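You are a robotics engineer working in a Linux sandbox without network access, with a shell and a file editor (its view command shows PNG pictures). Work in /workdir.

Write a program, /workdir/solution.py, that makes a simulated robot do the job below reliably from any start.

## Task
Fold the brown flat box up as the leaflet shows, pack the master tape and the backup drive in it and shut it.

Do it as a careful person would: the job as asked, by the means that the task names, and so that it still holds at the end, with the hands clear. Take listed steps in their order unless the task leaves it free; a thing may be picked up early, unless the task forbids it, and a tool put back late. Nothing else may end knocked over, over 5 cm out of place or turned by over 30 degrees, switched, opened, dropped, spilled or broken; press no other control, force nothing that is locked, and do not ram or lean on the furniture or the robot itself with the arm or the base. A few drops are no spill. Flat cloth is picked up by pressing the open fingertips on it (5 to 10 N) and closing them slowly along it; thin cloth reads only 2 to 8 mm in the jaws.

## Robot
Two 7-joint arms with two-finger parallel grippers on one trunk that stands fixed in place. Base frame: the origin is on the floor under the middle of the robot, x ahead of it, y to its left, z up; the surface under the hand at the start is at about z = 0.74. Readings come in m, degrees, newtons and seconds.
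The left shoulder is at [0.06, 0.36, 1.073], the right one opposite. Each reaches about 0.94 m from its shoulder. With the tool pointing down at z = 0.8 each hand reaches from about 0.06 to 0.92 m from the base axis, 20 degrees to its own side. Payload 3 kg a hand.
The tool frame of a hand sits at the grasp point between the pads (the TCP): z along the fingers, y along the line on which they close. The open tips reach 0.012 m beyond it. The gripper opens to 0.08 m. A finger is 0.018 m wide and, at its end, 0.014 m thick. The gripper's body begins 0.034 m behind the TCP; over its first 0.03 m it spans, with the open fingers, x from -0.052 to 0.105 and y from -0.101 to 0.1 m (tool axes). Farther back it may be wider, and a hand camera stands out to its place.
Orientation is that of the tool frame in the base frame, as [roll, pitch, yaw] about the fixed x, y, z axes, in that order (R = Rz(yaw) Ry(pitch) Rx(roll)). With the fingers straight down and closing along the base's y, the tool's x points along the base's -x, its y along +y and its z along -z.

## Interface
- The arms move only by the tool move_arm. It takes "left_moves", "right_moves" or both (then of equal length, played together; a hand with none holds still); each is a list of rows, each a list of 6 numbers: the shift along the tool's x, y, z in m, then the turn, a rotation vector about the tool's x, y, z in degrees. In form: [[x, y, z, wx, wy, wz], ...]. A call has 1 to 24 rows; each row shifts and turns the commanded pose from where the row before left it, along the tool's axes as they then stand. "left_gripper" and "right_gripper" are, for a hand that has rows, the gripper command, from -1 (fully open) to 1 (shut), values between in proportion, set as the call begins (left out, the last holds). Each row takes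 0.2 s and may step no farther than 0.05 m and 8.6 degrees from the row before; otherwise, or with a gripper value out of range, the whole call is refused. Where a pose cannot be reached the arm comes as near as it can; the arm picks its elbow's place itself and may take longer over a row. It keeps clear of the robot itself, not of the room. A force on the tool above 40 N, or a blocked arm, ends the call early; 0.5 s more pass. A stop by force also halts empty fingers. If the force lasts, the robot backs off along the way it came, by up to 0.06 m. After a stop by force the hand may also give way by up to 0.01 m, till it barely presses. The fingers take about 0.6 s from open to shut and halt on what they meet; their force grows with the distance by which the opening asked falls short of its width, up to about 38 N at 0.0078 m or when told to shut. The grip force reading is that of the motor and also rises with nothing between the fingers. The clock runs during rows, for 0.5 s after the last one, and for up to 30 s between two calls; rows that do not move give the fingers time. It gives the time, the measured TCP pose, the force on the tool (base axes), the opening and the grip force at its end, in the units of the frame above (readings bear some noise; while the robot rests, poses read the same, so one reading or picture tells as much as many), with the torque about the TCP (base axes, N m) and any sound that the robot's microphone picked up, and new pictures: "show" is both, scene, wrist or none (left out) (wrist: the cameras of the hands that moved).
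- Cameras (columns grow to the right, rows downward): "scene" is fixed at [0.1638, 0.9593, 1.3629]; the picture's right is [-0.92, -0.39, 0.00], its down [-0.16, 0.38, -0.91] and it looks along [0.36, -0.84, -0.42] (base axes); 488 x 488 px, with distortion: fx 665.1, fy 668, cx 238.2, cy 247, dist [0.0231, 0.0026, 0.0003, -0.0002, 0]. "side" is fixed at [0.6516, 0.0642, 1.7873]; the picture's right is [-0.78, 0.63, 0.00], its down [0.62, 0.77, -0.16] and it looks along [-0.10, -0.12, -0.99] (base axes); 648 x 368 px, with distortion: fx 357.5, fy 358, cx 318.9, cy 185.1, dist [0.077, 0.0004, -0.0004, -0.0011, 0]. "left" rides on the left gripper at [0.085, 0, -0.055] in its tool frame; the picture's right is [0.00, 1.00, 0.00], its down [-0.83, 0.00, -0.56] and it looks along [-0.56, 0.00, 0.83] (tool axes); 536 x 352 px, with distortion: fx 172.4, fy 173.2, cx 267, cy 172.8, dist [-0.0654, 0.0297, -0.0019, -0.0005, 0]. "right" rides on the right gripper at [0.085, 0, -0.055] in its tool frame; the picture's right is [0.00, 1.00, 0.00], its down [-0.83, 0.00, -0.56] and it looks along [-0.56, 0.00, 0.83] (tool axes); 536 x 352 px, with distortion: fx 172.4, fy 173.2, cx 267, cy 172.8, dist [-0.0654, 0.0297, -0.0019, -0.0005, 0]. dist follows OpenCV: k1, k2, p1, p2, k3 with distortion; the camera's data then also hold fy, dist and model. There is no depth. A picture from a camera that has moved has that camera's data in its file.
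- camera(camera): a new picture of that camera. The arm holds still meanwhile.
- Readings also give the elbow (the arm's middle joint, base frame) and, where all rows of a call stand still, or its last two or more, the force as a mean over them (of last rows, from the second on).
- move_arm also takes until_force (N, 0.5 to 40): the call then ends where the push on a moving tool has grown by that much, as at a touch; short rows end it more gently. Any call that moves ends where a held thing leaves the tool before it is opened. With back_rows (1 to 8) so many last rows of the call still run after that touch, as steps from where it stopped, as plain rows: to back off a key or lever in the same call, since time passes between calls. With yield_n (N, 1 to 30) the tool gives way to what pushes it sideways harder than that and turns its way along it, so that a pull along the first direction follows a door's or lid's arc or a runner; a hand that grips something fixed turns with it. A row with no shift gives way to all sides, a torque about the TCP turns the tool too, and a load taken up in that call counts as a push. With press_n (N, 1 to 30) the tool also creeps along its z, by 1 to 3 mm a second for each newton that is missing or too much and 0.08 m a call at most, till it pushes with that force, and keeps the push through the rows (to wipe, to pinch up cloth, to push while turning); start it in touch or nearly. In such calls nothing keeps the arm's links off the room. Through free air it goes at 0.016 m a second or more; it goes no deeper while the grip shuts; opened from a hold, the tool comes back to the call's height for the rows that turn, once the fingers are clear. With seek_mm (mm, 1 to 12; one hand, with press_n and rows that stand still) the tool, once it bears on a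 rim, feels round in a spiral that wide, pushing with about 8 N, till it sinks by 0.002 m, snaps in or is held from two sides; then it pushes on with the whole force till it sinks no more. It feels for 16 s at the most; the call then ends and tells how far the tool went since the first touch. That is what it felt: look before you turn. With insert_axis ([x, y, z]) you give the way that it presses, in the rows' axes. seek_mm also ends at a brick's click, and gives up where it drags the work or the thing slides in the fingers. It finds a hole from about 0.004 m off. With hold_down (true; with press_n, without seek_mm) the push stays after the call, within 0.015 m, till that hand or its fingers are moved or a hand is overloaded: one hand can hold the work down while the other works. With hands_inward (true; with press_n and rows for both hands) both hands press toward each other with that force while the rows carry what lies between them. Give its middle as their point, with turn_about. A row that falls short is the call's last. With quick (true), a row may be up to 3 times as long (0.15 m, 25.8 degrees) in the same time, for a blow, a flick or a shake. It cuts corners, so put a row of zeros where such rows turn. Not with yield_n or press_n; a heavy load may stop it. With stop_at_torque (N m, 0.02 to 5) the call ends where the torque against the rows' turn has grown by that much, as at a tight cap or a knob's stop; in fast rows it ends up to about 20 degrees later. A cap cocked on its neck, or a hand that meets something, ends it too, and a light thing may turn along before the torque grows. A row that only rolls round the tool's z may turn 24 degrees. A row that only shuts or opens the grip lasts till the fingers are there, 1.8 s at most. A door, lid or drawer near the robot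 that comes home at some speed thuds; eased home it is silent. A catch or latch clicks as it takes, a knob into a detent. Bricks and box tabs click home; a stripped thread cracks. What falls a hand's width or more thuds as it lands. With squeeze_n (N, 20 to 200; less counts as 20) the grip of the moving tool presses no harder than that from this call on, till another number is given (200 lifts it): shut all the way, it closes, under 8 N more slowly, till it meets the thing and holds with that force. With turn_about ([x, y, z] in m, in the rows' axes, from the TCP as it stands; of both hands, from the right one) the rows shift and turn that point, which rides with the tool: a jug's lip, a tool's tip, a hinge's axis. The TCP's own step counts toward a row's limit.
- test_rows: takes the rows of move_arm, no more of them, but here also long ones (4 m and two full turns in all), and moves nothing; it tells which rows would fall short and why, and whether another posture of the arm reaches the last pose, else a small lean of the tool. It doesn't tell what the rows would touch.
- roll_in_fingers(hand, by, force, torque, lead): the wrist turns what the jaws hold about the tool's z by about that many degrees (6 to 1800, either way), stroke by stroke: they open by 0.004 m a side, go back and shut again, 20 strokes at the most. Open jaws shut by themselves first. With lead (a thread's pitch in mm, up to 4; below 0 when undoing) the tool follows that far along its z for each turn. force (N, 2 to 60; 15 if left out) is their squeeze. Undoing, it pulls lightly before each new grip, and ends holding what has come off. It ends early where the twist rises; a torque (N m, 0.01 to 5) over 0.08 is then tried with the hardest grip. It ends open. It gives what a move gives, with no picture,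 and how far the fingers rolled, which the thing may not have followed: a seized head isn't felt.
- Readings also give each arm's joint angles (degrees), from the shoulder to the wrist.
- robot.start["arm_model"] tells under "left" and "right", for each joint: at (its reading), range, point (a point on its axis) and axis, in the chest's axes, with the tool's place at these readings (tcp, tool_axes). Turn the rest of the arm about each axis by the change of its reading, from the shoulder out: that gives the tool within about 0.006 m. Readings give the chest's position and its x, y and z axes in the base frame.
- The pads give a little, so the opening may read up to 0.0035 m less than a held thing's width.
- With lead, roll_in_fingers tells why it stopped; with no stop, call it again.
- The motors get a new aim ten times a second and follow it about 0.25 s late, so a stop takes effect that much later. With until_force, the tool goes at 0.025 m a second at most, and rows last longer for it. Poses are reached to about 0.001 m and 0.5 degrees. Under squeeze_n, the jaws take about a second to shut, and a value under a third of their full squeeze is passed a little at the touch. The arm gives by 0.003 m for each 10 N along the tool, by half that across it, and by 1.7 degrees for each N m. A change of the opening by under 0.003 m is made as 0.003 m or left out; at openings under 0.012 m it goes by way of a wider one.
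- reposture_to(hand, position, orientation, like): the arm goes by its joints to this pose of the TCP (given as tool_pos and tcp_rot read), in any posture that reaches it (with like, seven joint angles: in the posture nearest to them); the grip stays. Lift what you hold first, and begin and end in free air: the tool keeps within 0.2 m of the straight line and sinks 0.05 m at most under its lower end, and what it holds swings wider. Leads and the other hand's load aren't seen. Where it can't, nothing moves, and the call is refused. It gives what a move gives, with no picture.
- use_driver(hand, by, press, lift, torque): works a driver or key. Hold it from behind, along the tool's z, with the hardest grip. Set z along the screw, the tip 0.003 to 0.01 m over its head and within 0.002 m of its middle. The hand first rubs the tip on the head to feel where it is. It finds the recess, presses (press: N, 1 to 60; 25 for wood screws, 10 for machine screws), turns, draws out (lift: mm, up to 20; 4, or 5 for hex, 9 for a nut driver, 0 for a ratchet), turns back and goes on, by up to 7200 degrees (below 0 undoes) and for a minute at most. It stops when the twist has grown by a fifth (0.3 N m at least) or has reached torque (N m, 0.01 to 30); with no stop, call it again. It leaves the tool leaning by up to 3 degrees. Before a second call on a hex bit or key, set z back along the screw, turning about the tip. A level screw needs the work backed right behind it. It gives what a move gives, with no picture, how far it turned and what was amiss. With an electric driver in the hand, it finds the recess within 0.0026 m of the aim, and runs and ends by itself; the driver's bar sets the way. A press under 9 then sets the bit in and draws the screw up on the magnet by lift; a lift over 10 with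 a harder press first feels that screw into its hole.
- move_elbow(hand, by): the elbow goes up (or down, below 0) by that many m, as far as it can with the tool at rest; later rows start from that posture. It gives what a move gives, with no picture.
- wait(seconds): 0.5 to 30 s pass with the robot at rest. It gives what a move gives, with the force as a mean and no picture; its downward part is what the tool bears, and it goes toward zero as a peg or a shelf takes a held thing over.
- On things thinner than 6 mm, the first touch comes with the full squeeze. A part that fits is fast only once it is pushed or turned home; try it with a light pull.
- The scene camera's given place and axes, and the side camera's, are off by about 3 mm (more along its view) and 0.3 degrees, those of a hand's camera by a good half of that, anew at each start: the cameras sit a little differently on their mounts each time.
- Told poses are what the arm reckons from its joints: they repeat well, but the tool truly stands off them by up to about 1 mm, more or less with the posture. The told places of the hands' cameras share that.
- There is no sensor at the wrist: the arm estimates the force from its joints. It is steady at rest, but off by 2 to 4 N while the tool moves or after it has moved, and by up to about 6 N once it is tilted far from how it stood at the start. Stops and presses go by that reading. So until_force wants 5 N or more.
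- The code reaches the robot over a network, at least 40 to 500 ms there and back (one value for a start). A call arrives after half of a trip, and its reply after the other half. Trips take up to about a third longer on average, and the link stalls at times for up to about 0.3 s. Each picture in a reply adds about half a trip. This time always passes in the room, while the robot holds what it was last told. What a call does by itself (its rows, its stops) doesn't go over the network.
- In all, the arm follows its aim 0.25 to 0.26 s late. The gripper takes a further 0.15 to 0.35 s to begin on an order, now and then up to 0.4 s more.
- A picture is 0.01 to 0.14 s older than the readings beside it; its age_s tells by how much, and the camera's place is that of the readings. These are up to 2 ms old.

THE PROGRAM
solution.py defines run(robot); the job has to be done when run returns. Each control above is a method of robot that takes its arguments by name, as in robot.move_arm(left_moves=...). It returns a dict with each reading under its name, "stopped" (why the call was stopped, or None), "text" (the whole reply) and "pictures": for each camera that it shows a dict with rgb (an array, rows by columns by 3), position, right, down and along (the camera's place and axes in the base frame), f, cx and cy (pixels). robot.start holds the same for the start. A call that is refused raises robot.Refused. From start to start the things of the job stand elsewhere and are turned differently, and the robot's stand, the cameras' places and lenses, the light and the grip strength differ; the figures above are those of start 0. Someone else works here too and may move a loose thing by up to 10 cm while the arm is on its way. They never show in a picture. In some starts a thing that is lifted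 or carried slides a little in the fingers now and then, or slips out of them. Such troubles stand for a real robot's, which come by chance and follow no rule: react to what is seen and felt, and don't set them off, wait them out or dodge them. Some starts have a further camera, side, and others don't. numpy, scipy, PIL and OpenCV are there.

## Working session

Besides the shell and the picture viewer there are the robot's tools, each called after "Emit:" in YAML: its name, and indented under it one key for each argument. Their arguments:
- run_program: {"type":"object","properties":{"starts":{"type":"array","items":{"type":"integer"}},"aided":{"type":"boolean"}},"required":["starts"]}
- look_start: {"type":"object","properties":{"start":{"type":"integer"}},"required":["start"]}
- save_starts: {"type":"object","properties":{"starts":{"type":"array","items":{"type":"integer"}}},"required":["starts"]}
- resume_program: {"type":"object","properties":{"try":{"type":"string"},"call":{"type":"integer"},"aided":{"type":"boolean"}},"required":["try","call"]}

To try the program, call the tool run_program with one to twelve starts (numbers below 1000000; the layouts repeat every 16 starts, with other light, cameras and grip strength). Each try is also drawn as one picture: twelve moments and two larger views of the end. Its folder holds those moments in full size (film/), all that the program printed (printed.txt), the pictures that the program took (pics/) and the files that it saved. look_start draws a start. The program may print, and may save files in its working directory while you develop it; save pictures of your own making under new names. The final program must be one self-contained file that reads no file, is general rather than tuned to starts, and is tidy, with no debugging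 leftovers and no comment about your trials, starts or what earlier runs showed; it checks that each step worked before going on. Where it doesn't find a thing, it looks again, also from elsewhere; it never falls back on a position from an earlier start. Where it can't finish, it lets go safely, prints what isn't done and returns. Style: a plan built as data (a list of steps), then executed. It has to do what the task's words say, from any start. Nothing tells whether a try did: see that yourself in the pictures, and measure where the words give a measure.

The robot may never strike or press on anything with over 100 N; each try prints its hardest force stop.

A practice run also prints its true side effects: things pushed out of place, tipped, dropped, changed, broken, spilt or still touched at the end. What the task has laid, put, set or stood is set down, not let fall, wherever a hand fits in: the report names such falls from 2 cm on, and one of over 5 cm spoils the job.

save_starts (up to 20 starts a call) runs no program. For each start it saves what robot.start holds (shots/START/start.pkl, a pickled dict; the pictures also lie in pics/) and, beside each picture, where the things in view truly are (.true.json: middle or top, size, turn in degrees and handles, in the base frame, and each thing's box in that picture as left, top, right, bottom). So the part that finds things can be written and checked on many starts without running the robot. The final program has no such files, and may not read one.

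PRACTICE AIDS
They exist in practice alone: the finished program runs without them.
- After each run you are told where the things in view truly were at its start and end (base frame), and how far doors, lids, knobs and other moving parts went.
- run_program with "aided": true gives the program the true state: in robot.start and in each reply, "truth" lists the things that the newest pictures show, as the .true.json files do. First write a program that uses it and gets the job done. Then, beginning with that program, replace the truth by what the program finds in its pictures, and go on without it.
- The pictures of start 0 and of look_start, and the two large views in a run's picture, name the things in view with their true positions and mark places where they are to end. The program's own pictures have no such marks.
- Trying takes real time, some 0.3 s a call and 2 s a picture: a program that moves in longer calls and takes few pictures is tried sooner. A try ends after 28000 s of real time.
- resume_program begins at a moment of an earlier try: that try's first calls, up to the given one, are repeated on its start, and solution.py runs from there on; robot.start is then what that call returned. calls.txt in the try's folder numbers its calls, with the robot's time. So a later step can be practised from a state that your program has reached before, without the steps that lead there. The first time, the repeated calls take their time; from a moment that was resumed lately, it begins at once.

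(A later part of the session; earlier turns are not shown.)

View /workdir/tmp/end124.png

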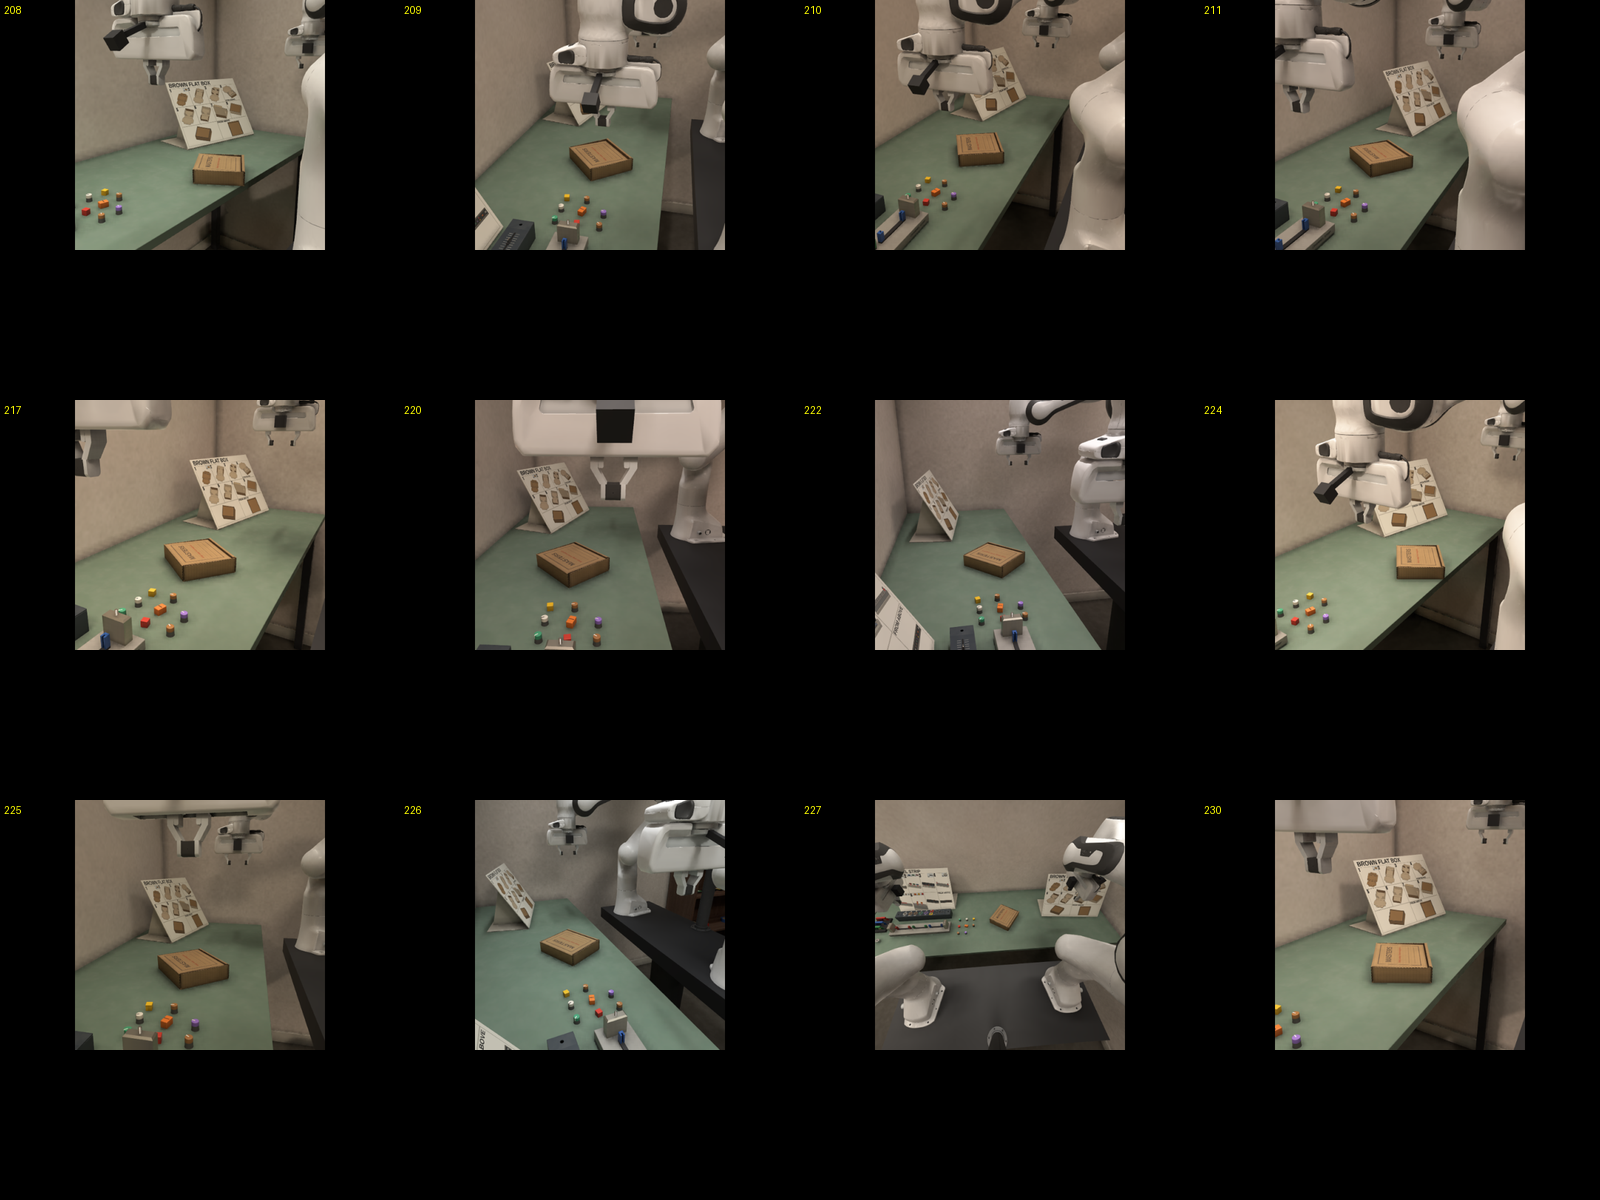

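```bash
cd /workdir; sed -n 1130,1753p solution.py
```

```text
        if self.goal:
            return all(least <= job.box.state[name] <= most for name, (least, most) in self.goal.items())
        return self.finished


class Survey(Action):
    """Find the blank, the goods, the table's edge and everything that has to be kept clear of."""

    def run(self, job):
        things = [job.box, *job.goods.values()]
        for hand in job.hands.values():
            hand.open(80)
            job.rise(hand, ALOFT + 40)
        for thing in things:
            thing.state.update(x=550, y=0)
        views = job.survey(things, rounds=2)
        shoulders = {name: hand.arm.points[0] for name, hand in job.hands.items()}
        job.room = Room(views, job.box, job.goods.values(), shoulders)
        self.finished = True


class FeelTable(Action):
    """Let a hand learn the table's height where the box is going to be folded."""

    def __init__(self, hand):
        self.hand, self.grip = hand, stance((0, 0, 3), -90)
        self.stances, self.feet = [(hand, self.grip)], [(0, 0)]

    def run(self, job):
        frame, hand = job.approach({self.hand: raised(self.grip, HOVER)})
        feel(hand, frame(self.grip), 80)
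        job.rise(hand)
        self.finished = True


class Calibrate(Action):
    """Each hand sees the flat blank from two opposite sides.

    That tells how its camera sits on its mount, and how far the two arms' reckonings are apart.
    """
    poses = [stance((0, -20, 150), -90), stance((0, 110, 150), 90)]
    stances, together = list(itertools.product((LEFT, RIGHT), poses)), False

    def run(self, job):
        box, everything, places = job.box, job.box.hanging_on(['base']), []
        for name, hand in job.hands.items():
            views = [job.approach({name: pose})[1].view() for pose in self.poses]
            hand.lens.mount = np.zeros(6)
            state = fit(box, box.state, views, {'x': 10, 'y': 10, 'yaw': 5}, everything, (8, 5, 3, 2), lens=hand.lens)
            if any(support(box, state, [view], everything) @ (1, -SURE) < 0 for view in views):
                hand.lens.mount = np.zeros(6)
                raise Trouble('the views of the blank do not agree')
            box.state = state
            places.append(box.frame.origin)
        self.finished = np.linalg.norm(places[0] - places[1]) < 8
        if self.finished:
            job.hands[LEFT].correct(places[0] - places[1])


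class Crease(Action):
    """Fold a panel far beyond its angle with the shut fingers, so that it springs back to about that.

    The fingers work at `along` on the crease and go round to the angle `peak`, where they press with
    `press`. The other hand holds the blank at `hold`.
    """
    vague = None    # creases beyond which the panels are no guide to where the box is
    berth = 7       # how far beyond the panel's edge the fingers come down
    firmness = 11   # the least push on the edge of a panel that is to be lifted
    rising = ((18, 0), (36, 0), (54, 0))    # the panel's angle and the hand's lean while it is lifted

    def __init__(self, hand, name, along, goal, hold, peak, press=0, depth=None):
        self.hand, self.name, self.along, self.goal, self.doubts = hand, name, along, {name: goal}, {name: (0, 125)}
        self.hold, self.peak, self.press, panel = hold, peak, press, PANELS[name]
        self.facing, self.out, self.hinge = panel.out, heading(panel.out), panel.hinge
        self.depth = depth or (np.array(panel.outline) @ self.out[:2]).max() - self.hinge
        self.view = self.toe(self.depth + 6, HOVER - 12)
        self.stances = [(hand, pose) for pose in (self.view, self.toe(self.depth + self.berth, 7), self.arc(peak))]
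        self.stances.append((OTHER[hand], hold))
        self.feet = [self.toe(self.depth - 25, 0).p[:2], hold.p[:2]]

    def toe(self, beyond, z, lean=15):
        point = self.out * (self.hinge + beyond) + abs(heading(self.facing + 90)) * self.along + UP * z
        return stance(point, self.facing, self.out * lean, TOE)

    def arc(self, angle):
        """The fingers behind the panel, and from 140 degrees on on top of its edge."""
        radius = self.depth - np.interp(angle, (100, 125, 140), (9, 6, 0))
        return self.toe(radius * cos(angle) + 1.5 * sin(angle) - np.interp(angle, (125, 140), (0, 6)),
                        1.5 + radius * sin(angle) - 1.5 * cos(angle), np.interp(angle, (100, 150), (15, 0)))

    def descent(self, heights, lean):
        """The way down to the panel's edge, slow at its end."""
        return ([self.toe(self.depth + self.berth, z, lean) for z in (48, 14)]
                + [self.toe(self.depth + 7, z, lean) for z in heights])

    def lift(self, frame, hand):
        """Nothing gets under a flat panel: push on its edge and take it up by friction, before it creeps off."""
        radius, further = self.depth - 6, 0
        for _ in range(4):
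            hand.move(*map(frame, self.descent((8, 4, 2, 0.8), 0)))
            for _ in range(2):
                hand.go(*[frame(self.toe(radius - further, z, 0)) for z in (0.5, -0.5, -1.5, -2.5)], step=6)
                push = hand.reading('force') @ frame.axes @ self.out
                if push > self.firmness:
                    break
                further += min((self.firmness + 3 - push) / 2, 4) * (further < 8)
            hand.go(*[frame(self.toe(radius * cos(a) + 1.5 * sin(a) - further, radius * sin(a), lean))
                      for a, lean in self.rising])
            load = np.linalg.norm(hand.reading('force'))
            hand.go(frame(self.toe(self.depth + 8, 48, 0)), step=15)
            if load > 5.5:
                return

    def fold(self, frame, hand):
        depth, clear = self.depth, min(75, 0.56 * self.peak - 18)
        hand.move(*map(frame, self.descent((8, 5, 4), 8)))
        path = [self.toe(depth - 4, 4, 8), self.toe(0.73 * depth, 0.68 * depth - 8)]
        path += [self.arc(angle) for angle in [*np.arange(50, self.peak - 5, 15), self.peak]]
        hand.go(*map(frame, path), step=7)
        if self.press:
            hand.stay(10, press_n=self.press)
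        path = [self.arc(angle) for angle in [*np.arange(self.peak - 15, clear, -15), clear]]
        hand.go(*map(frame, path + [self.toe(depth * cos(clear) + 8, depth + 14)]), step=8)

    def run(self, job):
        poses = {self.hand: self.view, OTHER[self.hand]: raised(self.hold, HOVER)}
        frame, hand, holder = job.approach(poses, self.vague)
        hand.open(0)
        land(holder, frame(self.hold), 80, 27)
        if job.box.state[self.name] < 14:
            self.lift(frame, hand)
        self.fold(frame, hand)
        hand.move(frame(self.view))
        job.rise(holder)
        job.box.state.update(self.leaves)


def holding(x, y, facing, lean=12):
    """The open fingertips on the flat blank, the wrist leaning towards `facing`."""
    return stance((x, y, 3), facing, heading(facing) * lean, HEEL)


class FoldSide(Crease):
    """Fold up a side wall. On the way down its ears meet the blank, and stay bent back."""
    viewpoint = (70, 20)

    def __init__(self, hand):
        hold = holding(-58 * SIDE[hand], 22, 90 + 90 * SIDE[hand])
        super().__init__(hand, f'{hand} side', -25, (76, 106), hold, 158, 26)
        self.leaves = {f'{hand} {end} ear': -39 for end in ('front', 'back')}


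class TurnEar(Action):
    """Swing an ear into the box, beyond square, while the other hand holds the opposite wall."""

    def __init__(self, hand, end):
        self.name, self.hand, self.side, self.end = f'{hand} {end} ear', hand, SIDE[hand], -1 if end == 'front' else 1
        self.goal, self.doubts, self.viewpoint = {self.name: (72, 110)}, {self.name: (-39, 120)}, (10, -35 * self.end)
        self.grip = side_grip(-self.side, -42 * self.end)
        self.view = stance((60 * self.side, 135 * self.end, HOVER), 90 * self.end)
        self.stances = [(hand, self.push(-50, 10)), (hand, self.push(168)), (hand, self.view), (OTHER[hand], self.grip)]
        self.feet = [(0, 10)]

    def push(self, angle, gap=0, z=24):
        radius, back = 34 - 2 * self.end, 1.5 + 14.5 * abs(cos(angle)) + 9 * abs(sin(angle)) + gap
        x, y = 86.5 - radius * sin(angle) + back * cos(angle), 73 + radius * cos(angle) + back * sin(angle)
        return stance((x * self.side, y * self.end, z), 90 * self.end, (0, 10 * self.end))

    def run(self, job):
        frame, hand, holder = job.approach({self.hand: self.view, OTHER[self.hand]: raised(self.grip, HOVER)})
        hand.open(0)
        clamp(holder, frame(self.grip))
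        hand.move(frame(self.push(-50, 10, 80)), frame(self.push(-50, 10)))
        hand.go(*[frame(self.push(angle)) for angle in (-50, -25, 0, 22, 45, 68, 90, 112, 135, 168)], step=8)
        hand.go(*[frame(self.push(angle)) for angle in (135, 112, 90, 75)], frame(self.push(75, z=75)), step=12)
        hand.move(frame(self.view))
        holder.open(44)
        job.rise(holder)


FRONT_VIEW = stance((45, -125, HOVER), 0)


class BendInnerWall(Crease):
    """Crease the inner wall. Bearing on its edge for longer keeps the wall's narrow top on the table."""
    rising = ((18, 0), (36, 0), (54, -7), (68, -14), (80, -20))
    firmness, leaves = 14, {'wall top': 9}

    def __init__(self):
        super().__init__(RIGHT, 'inner wall', 0, (58, 110), holding(-9, 115, 180), 170)


class RaiseFront(Crease):
    """Raise the front wall half way, with the inner wall on it, so that the jaws can straddle the two."""
    viewpoint, vague, berth = (10, -125), {'front wall': (0, 25)}, 34

    def __init__(self):
        super().__init__(RIGHT, 'front wall', 0, (28, 70), holding(-9, 115, 180), 88, depth=51)
        self.doubts = {'front wall': (0, 50), 'inner wall': (70, 90)}


class LockFront(Action):
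    """Pinch the inner wall down over the ears and press the wall's top until the tabs click home."""
    goal, doubts = {'front wall': (72, 100)}, {'front wall': (35, 90), 'wall top': (40, 88)}
    leaves = {'front wall': 89, 'wall top': 85, 'inner wall': 95, 'left side': 90, 'right side': 90,
              'left front ear': 90, 'right front ear': 90}
    hand, viewpoint, feet, yaws = RIGHT, (10, -125), [(-50, -80), (45, -73)], (-100, -72)
    earlier = np.inf  # the clicks that were heard before this step
    hold, thumb = stance((-40, 97, 3), 180), stance((-50, -73, 52), 180, (-15, 0))

    def __init__(self):
        self.stances = [(RIGHT, self.finger(-130, z, 36)) for z in (15, HOVER - 30)]
        self.stances += [(RIGHT, self.wall(87, 45)), (RIGHT, self.wall(87, 0)), (LEFT, self.hold), (LEFT, self.thumb)]

    @staticmethod
    def finger(y, z, lean, opening=62):
        """The right hand with the tip of its outer finger at this place."""
        return stance((45, y, z), 0, (0, -lean), (0, opening / 2, 12))

    def wall(self, angle, lean, opening=62, radius=33):
        return self.finger(-76.5 - radius * cos(angle) - 1.5 * sin(angle),
                           1.5 + radius * sin(angle) - 1.5 * cos(angle), lean, opening)

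    def pinch(self, frame, hand):
        """The outer finger raises the front wall; the inner one sweeps the inner wall down towards it."""
        hand.move(frame(self.finger(-130, HOVER - 30, 36)), frame(self.finger(-130, 15, 36)))
        path = [self.finger(-103, 16, 36)] + [self.wall(*a) for a in ((55, 38), (70, 41), (87, 45))]
        hand.go(*map(frame, path), step=7)
        for lean, opening, radius in ((45, 54, 34), (43, 47, 35), (38, 40, 35), (20, 34, 32), (6, 27, 27),
                                      (0, 20, 22), (0, 13, 17)):
            with suppress(Slipped):
                hand.go(frame(self.wall(87, lean, opening, radius)), step=2.5, turn=4, jaws=opening)
        with suppress(Slipped):
            hand.go(frame(stance((45, -73, 19), 0)), step=3, jaws=0, squeeze_n=20)
        hand.stay(4)
        for z, opening in ((16, 22), (10, 24), (8, 24)):  # tabs that catch on the base need a lower grip
            if hand.opening > 11.5:
                hand.stay(3, opening)
                hand.aim = hand.pose
                hand.go(frame(self.finger(-77.5, z, 0, opening)), step=3)
                with suppress(Slipped):
                    hand.stay(5, 0, squeeze_n=200)

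    def run(self, job):
        self.earlier = min(self.earlier, job.link.clicks)
        frame, hand, holder = job.approach({RIGHT: FRONT_VIEW, LEFT: raised(self.hold, HOVER)})
        hand.open(62)
        land(holder, frame(self.hold), 80, 19)
        self.pinch(frame, hand)
        job.rise(holder, 110)
        holder.move(frame(raised(self.thumb, 110)), jaws=0)
        land(holder, frame(self.thumb), 0, 18)
        hand.stay(4, 14)
        hand.aim = hand.pose
        hand.go(frame(stance((45, -73, 12), 0)), step=3)
        for force in (21, 31, 33, 35, 35, 35):  # the squeeze brings the tabs over their slots; they sink as it eases
            with suppress(Trouble):
                holder.bear(force)
                hand.stay(5, 0, squeeze_n=200)
            with suppress(Trouble):
                hand.stay(4, 14)
            if job.link.clicks >= self.earlier + 2:
                break
        holder.move(frame(raised(self.thumb, 90)), frame(stance((-150, 0, HOVER), 180)))
        hand.open(62)
        hand.move(raised(hand.aim, 90), frame(FRONT_VIEW))
        job.box.state.update(self.leaves)

    def done(self, job):
        return job.link.clicks >= self.earlier + 2 and super().done(job)


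class FoldWing(Crease):
    """Fold up a wing of the lid a little beyond square, so that it will pass inside the side wall."""
    viewpoint = (70, 110)

    def __init__(self, hand):
        hold = holding(-55 * SIDE[hand], 195, 90 + 90 * SIDE[hand])
        super().__init__(hand, f'{hand} wing', 195, (85, 120), hold, 165, 14)
        self.leaves = {self.name: 95}


def on_lid(wall, lid, along, off):
    """The y and z of a point that lies `along` the lid and `off` its inner face, at these two angles."""
    slope = wall + lid
    return (76.5 + 43 * cos(wall) + along * cos(slope) - off * sin(slope),
            1.5 + 43 * sin(wall) + along * sin(slope) + off * cos(slope))


class RaiseLid(Action):
    """Take the lid by its left wing and swing the back wall upright. Both spring back half way."""
    goal = {'back wall': (24, 70), 'lid': (10, 60)}
    doubts, feet = {'back wall': (0, 55), 'lid': (0, 45)}, [(0, 10), (0, 190)]
    grip = side_grip(1, -38, 30, 25)

    def __init__(self):
        self.stances = [(LEFT, self.wing(0, 0)), (LEFT, self.wing(88, 17)), (RIGHT, self.grip),
                        (RIGHT, raised(self.grip, HOVER))]

    @staticmethod
    def wing(wall, lid):
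        return stance((-80.5, *on_lid(wall, lid, 70, 20)), 90, (0, -0.48 * (wall + lid)), (0, 0, 0))

    def run(self, job):
        now = job.box.state['back wall'], job.box.state['lid']
        waiting = Pose(self.wing(*now).p - self.wing(*now).axes[:, 2] * 110, self.wing(*now).axes)
        frame, hand, holder = job.approach({LEFT: waiting, RIGHT: raised(self.grip, HOVER)})
        hand.open(36)
        clamp(holder, frame(self.grip))
        hand.move(frame(waiting), frame(self.wing(*now)))
        if not 0.8 < hand.grasp(20) < 7:
            raise Trouble('the wing is not in the jaws')
        path = [a for a in ((2, 10), (5, 22), (10, 35), (18, 45), (30, 47)) if sum(a) > sum(now)]
        path += [(45, 45), (58, 38), (70, 30), (80, 23), (88, 17), (75, 29), (60, 44), (45, 60), (46, 48), (47, 38)]
        hand.go(*[frame(self.wing(*a)) for a in path], step=12)
        job.box.state.update({'back wall': 42, 'lid': 26})
        hand.open(36)
        hand.shift(-hand.aim.axes[:, 2] * 60 - frame.axes[:, 0] * 8, step=15)
        hand.shift(-frame.axes[:, 0] * 60)
        holder.open(44)
        job.rise(holder)


class Carry(Action):
    """Take one of the goods somewhere, with the hand on whose side it lies.

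    Close to its shoulder, an arm can only take the thing with the wrist leaning away.
    """
    grips = [stance((x, 0, 4 + lean / 10), facing, heading(facing) * -lean)
             for facing in (0, 180) for x, lean in ((0, 0), (-10, 0), (10, 0), (-18, 0), (18, 0), (0, 20))]

    def __init__(self, name):
        self.name, self.size = name, GOODS[name]

    def others(self, job):
        return [other.hulls(other.state)[0] for name, other in job.goods.items() if name != self.name]

    def above(self, job, pose):
        return job.hands[self.hand].arm.within_reach(raised(pose, HOVER))

    def take(self, job):
        """Grasp the thing across its width, where the fingers have most room; gives the grip."""
        thing, width = job.goods[self.name], self.size.width
        if not job.in_box(thing):
            self.hand = LEFT if thing.place[1] > min(job.box.place[1], 0) - 60 else RIGHT
        hand = job.hands[self.hand]
        job.room.mind(low=footprint(self.others(job)), tall=footprint(job.lid_hulls()))
        job.go_home(OTHER[self.hand])

        def ease(grip):
            spare = np.minimum(job.room.margins(Needs([(self.hand, grip)]), thing.place[None])[0], (0, 20, 0, 20))
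            roll = hand.arm.posture(self.above(job, thing.frame(grip)))[6] - hand.arm.middle[6]
            awkward = 200 * (spare[3] < -16) + 100 * leaning(grip) + abs(grip.p[0]) / 3 + abs(roll) / 6
            return spare @ (2, 1, 1, 0.5) - awkward

        for _ in range(4):
            before = thing.place
            grip = max(self.grips, key=ease)
            job.travel(hand, self.above(job, thing.frame(grip)))
            hand.open(80)
            if not job.believe(thing, [hand.view()], turn=30):
                job.survey([thing])
            elif np.linalg.norm(thing.place - before) < 12:
                break
        else:
            raise Trouble(f'the {self.name} does not stay where it is')
        hand.open(width + (7 if job.in_box(thing) else 14))
        hand.move(self.above(job, thing.frame(grip)), thing.frame(raised(grip, grip.p[2] + 24)))
        if hand.go(thing.frame(grip), step=4, until_force=7) and hand.pose.p[2] > grip.p[2] + 7:
            raise Trouble(f'a finger came down on something beside the {self.name}')
        if abs(hand.grasp(30) - width) > 4:
            raise Trouble(f'the {self.name} is not in the jaws')
        return grip

    def bring(self, job, grip, goal, floor):
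        """Carry the thing no higher than the way demands, and set it down on `floor`."""
        thing, hand = job.goods[self.name], job.hands[self.hand]
        needs = Needs([(self.hand, grip)], outline(thing, {}))
        before, after = (tool_angles(Frame(*place)(grip).axes, FACING[self.hand])[0] for place in (thing.place, goal))
        goal = vec(*goal[:2], thing.place[2] + after - before)
        way = without_halts(job.room.route(needs, thing.place, goal, care=(0.3, 1, 1, 1)))
        low = LOW if job.room.margins(needs, way)[:, 0].min() < 0 else 14
        from_box = np.linalg.norm(way[:, :2] - job.box.place[:2], axis=1)
        heights = np.interp(from_box, (180, 220), (52 if job.walls() else low, low))
        poses = [Frame(*place, height)(grip) for place, height in zip(way, heights)]
        with suppress(Slipped):
            hand.move(*poses, step=25, turn=6)
            hand.move(raised(poses[-1], floor + grip.p[2] + 8), step=5)
            hand.shift(-UP * 11, step=3, until_force=6)
        nearest = np.argmin([np.linalg.norm((pose.p - hand.pose.p)[:2]) for pose in poses])
        thing.state.update(zip(('x', 'y', 'yaw'), way[nearest]))
        held = hand.opening > self.size.width - 6
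        hand.stay(4, self.size.width + 7, squeeze_n=200)
        if not held:
            print(f'  the {self.name} slipped out')
        return held

    def park(self, job, grip, reserved):
        """Set the thing down off the reserved cells, where it is easy to take up again; gives the spot."""
        thing, ring = job.goods[self.name], outline(job.goods[self.name], {})
        job.room.mind(low=footprint(self.others(job), 10) | reserved)
        places = job.room.places(np.arange(0, 181, 30) * -SIDE[self.hand] - tool_angles(grip.axes, 90)[0])
        places = places[(places[:, 1] - job.box.place[1]) * SIDE[self.hand] < 0]
        lack = np.maximum(20 - job.room.margins(Needs([(self.hand, grip)], ring, ring), places), 0)
        way = np.linalg.norm(places[:, :2] - thing.place[:2], axis=1)
        cramped = np.maximum(400 - np.linalg.norm(places[:, :2] - job.room.shoulders[self.hand][:2], axis=1), 0)
        goal = places[(lack @ (2, 2, 2, 0.4) + 100 * (lack[:, 3] > 36) + way / 50 + cramped / 5).argmin()]
        job.room.mind(low=footprint(self.others(job)))
        self.bring(job, grip, goal, 0)
        return goal[:2]

    def check(self, job):
        thing, hand = job.goods[self.name], job.hands[self.hand]
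        job.rise(hand)
        hand.open(80)
        if not job.believe(thing, [hand.view()], radius=40):
            job.survey([thing])


def leaning(pose):
    return pose.axes[2, 2] > -0.99


class Clear(Carry):
    """Move one of the goods out of the lane in which the box is going to be folded."""
    spot = np.inf

    def done(self, job):
        thing = job.goods[self.name]
        in_lane = (job.lane & footprint(thing.hulls(thing.state))).any()
        return not in_lane or np.linalg.norm(thing.place[:2] - self.spot) < 15

    def run(self, job):
        self.spot = self.park(job, self.take(job), job.lane)


class Pack(Carry):
    """Lay one of the goods on the base at `x`; then push it on to `rest` to make room for the other."""
    feet = [(-75, -60), (75, -60), (0, 60)]

    def __init__(self, name, x, rest):
        super().__init__(name)
        self.x, self.rest = x, rest
        self.stances, self.yaws = [(LEFT, stance((x, 0, 7), -90))], Shut.yaws

    def extent(self, job):
        """The least and the most x that the thing takes up in the box."""
        thing, frame = job.goods[self.name], job.box.frame
        across = (thing.hulls(thing.state)[0] - frame.origin) @ frame.axes[:, 0]
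        return across.min(), across.max()

    def run(self, job):
        job.approach({LEFT: LID_VIEW})
        thing, frame, (least, most) = job.goods[self.name], job.box.frame, self.extent(job)
        if not job.in_box(thing) or most - least > self.size.width + 25 or most > 50:
            grip = self.take(job)
            if leaning(grip):  # a leaning hand does not fit over the box
                self.park(job, grip, footprint(job.box.hulls(job.box.state), 60))
                return
            yaw = job.box.state['yaw'] - 90 - tool_angles(grip.axes, 90)[0]
            if not self.bring(job, grip, vec(*frame(stance((self.x, 0, 0), 0)).p[:2], yaw), 3):
                return
        if self.rest != self.x:
            hand, end = job.hands[self.hand], self.rest + self.size.width / 2 + 14.5
            start = self.extent(job)[1] + 21
            job.rise(hand)
            hand.open(0)
            hand.move(*[frame(stance((start, 0, z), -90)) for z in (HOVER - 12, 30, 8)])
            hand.go(*[frame(stance((x, 0, 8), -90)) for x in (end, end + 6)], step=5)
            thing.state.update(zip('xy', frame(stance((self.rest, 0, 0), 0)).p))

    def check(self, job):
        super().check(job)
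        leaves_room = len(job.goods) == 1 or self.extent(job)[1] < self.rest + self.size.width / 2 + 10
        self.finished = job.in_box(job.goods[self.name]) and leaves_room
        if self.finished:
            del job.goods[self.name]


class Shut(Action):
    """Push the back wall up and the lid over, tuck the flap in behind the front wall and press the lid home.

    The left fingers stand behind the back wall and the hand's body bows over onto the lid. The right
    fingers stop the box from sliding; then they come down on the flap and draw it in behind the wall.
    """
    goal = {'back wall': (81, 98), 'lid': (84, 102)}
    doubts = {'back wall': (35, 90), 'lid': (15, 90)}
    feet, yaws = [(-75, -50), (75, -50), (0, 60)], (-110, -35)

    def __init__(self):
        self.stances = [(LEFT, self.start(30, 18)), (LEFT, self.behind(90, 41, -27)),
                        (RIGHT, raised(self.before(-110, 80), HOVER)), (RIGHT, self.before(-95, 30))]

    @staticmethod
    def behind(wall, reach, lean, gap=0):
        y, z = on_lid(wall, 0, 0, 0)
        return stance((0, y + 2 + gap, z), 90, (0, lean), (-9, 0, 12 - reach))

    def start(self, wall, lid):
        return self.behind(wall, 10, 28, max(25, on_lid(wall, lid, 143, 0)[0] - on_lid(wall, 0, 0, 0)[0] + 28))

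    @staticmethod
    def before(y, z):
        return stance((0, y, z), -90, (0, -38), TOE)

    def run(self, job):
        job.approach({LEFT: LID_VIEW})
        wall = job.box.state['back wall']
        start = self.start(wall, job.box.state['lid'])
        frame, stop, hand = job.approach({RIGHT: raised(self.before(-110, 80), HOVER), LEFT: raised(start, 240)})
        stop.open(60)
        hand.open(0)
        stop.move(frame(self.before(-90, 80)), frame(self.before(-90, 30)))
        stop.go(frame(self.before(-78.5, 30)), step=4)
        hand.move(frame(raised(start, 240)), frame(start), step=25)
        hand.go(frame(self.behind(wall, 10, 28, 10)), step=15)
        path = ((wall + 5, 10, 28), (58, 10, 26), (70, 12, 20), (85, 15, 5, -1), (90, 20, 0, -2))
        hand.go(*[frame(self.behind(*a)) for a in path if a[0] > wall], step=5, turn=3)
        stop.go(frame(self.before(-100, 30)), frame(self.before(-100, 98)), step=15)
        hand.go(frame(self.behind(90, 32, -15, -3)), step=5, turn=3)
        stop.go(*[frame(self.before(*a)) for a in ((-78, 74), (-70, 68.5), (-63, 67))], step=3)
        hand.go(frame(self.behind(90, 36.5, -21, -3)), step=2, turn=1)
        stop.go(frame(self.before(-64, 59)), step=2)
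        stop.go(frame(self.before(-85, 60)), frame(self.before(-110, 80)), step=6)
        hand.go(frame(self.behind(90, 40.5, -26.3, -3)), step=2, turn=1.5)
        hand.go(*[frame(self.behind(*a)) for a in ((90, 35, -19, -3), (90, 30, -12, 6), (90, 20, 0, 30))], step=4)
        job.box.state.update({'back wall': 90, 'lid': 90})

    def done(self, job):
        return job.lid_slope() > 177 and super().done(job)


# ---------------------------------------------------------------------------------------- the plan

Step = namedtuple('Step', 'title action')
TRIES = 8


class MarkLane(Action):
    """Mark the part of the table that the folding will take, and the blank's way there."""

    def __init__(self, plan):
        self.plan = plan

    def run(self, job):
        job.room.mind()
        stops = job.itinerary(needs_of(self.plan, job.box))
        blanks = [np.concatenate(job.box.hulls({**job.box.state, 'x': x, 'y': y, 'yaw': yaw}))
                  for x, y, yaw in without_halts(job.route(stops[0]))]
        corners = np.c_[both_sides((195, -230), (195, 350)), np.zeros(4)]
        areas = [corners @ frame.axes.T + frame.origin for frame in itertools.starmap(Frame, stops)]
        job.lane = footprint(blanks, 50) | footprint(map(np.concatenate, zip(areas, areas[1:])))
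        self.finished = True


def make_plan():
    plan = [Step('look over the table', Survey())]
    plan += [Step('choose where to fold', MarkLane(plan))]
    plan += [Step(f'move the {name} out of the way', Clear(name)) for name in GOODS]
    plan += [Step(f'feel the table with the {hand} hand', FeelTable(hand)) for hand in (RIGHT, LEFT)]
    plan += [Step('calibrate the cameras', Calibrate())]
    plan += [Step(f'fold up the {hand} side', FoldSide(hand)) for hand in SIDE]
    plan += [Step(f'turn in the {hand} {end} ear', TurnEar(hand, end))
             for hand in (RIGHT, LEFT) for end in ('front', 'back')]
    plan += [Step('crease the inner wall', BendInnerWall()),
             Step('raise the front wall', RaiseFront()),
             Step('lock the inner wall in its slots', LockFront()),
             Step('fold up the flap', Crease(LEFT, 'flap', -42, (48, 72), holding(8, 165, -90, 18), 118))]
    plan += [Step(f'fold up the {hand} wing', FoldWing(hand)) for hand in SIDE]
    plan += [Step('raise the back wall', RaiseLid()),
             Step('pack the master tape', Pack('master tape', -26, -44)),
             Step('pack the backup drive', Pack('backup drive', 31, 31)),
             Step('shut the lid', Shut())]
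    return plan


def needs_of(steps, box):
    """The room that each of these steps takes, with the box as the steps before it leave it."""
    angles, needs = dict(box.state), []
    for action in (step.action for step in steps if step.action.stances):
        needs.append(Needs(action.stances, outline(box, angles), action.feet, action.yaws, action.together))
        angles.update({name: min(least + 8, most) for name, (least, most) in action.goal.items()})
    return needs


def attempt(job, steps):
    """Have one go at the first of these steps, and look how it has come out."""
    title, action = steps[0]
    print(title)
    try:
        if action.stances:
            job.make_room(needs_of(steps, job.box))
        action.run(job)
        action.check(job)
    except Trouble as trouble:
        print(f'  {trouble}')
        job.let_go()
        with suppress(Trouble):
            if job.room:
                job.survey([job.box], action.doubts)
                action.check(job)


def execute(job, plan):
    """Do the steps in their order, and strike each off the plan once it is seen to have worked."""
    tries = 0
    while plan:
        if plan[0].action.done(job):
            del plan[0]
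            tries = 0
        elif tries < TRIES:
            attempt(job, plan)
            tries += 1
        else:
            return


def run(robot):
    job, plan = Job(robot), make_plan()
    try:
        execute(job, plan)
    finally:
        job.let_go()
        print('not done: ' + '; '.join(step.title for step in plan) if plan else 'the box is packed and shut')
```

```bash
cd /workdir; cat runs/12[34]_start*/printed.txt | grep '^  ' | sed -E 's/ in row.*passed its limit.*/ (force stop)/' | sort | uniq -c; echo; grep -c "lock the inner" runs/12[34]_start*/printed.txt | grep -v ':1$'; echo; tail -qn1 runs/12[34]_start*/printed.txt | sort | uniq -c; echo; ls -d runs/122_*; tail -n 8 runs/122_*/printed.txt; cmp solution.py tmp/final_123.py && echo unchanged
```

```text
      5   a finger came down on something beside the master tape
      5   the backup drive slipped out
      6   the left hand stopped (force stop)
      1   the master tape is not in the jaws
      1   the master tape slipped out
     18   the right hand stopped (force stop)

runs/123_start204/printed.txt:3
runs/123_start206/printed.txt:5
runs/124_start208/printed.txt:2
runs/124_start220/printed.txt:3

     24 the box is packed and shut

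runs/122_start177
the box is done
unchanged
```

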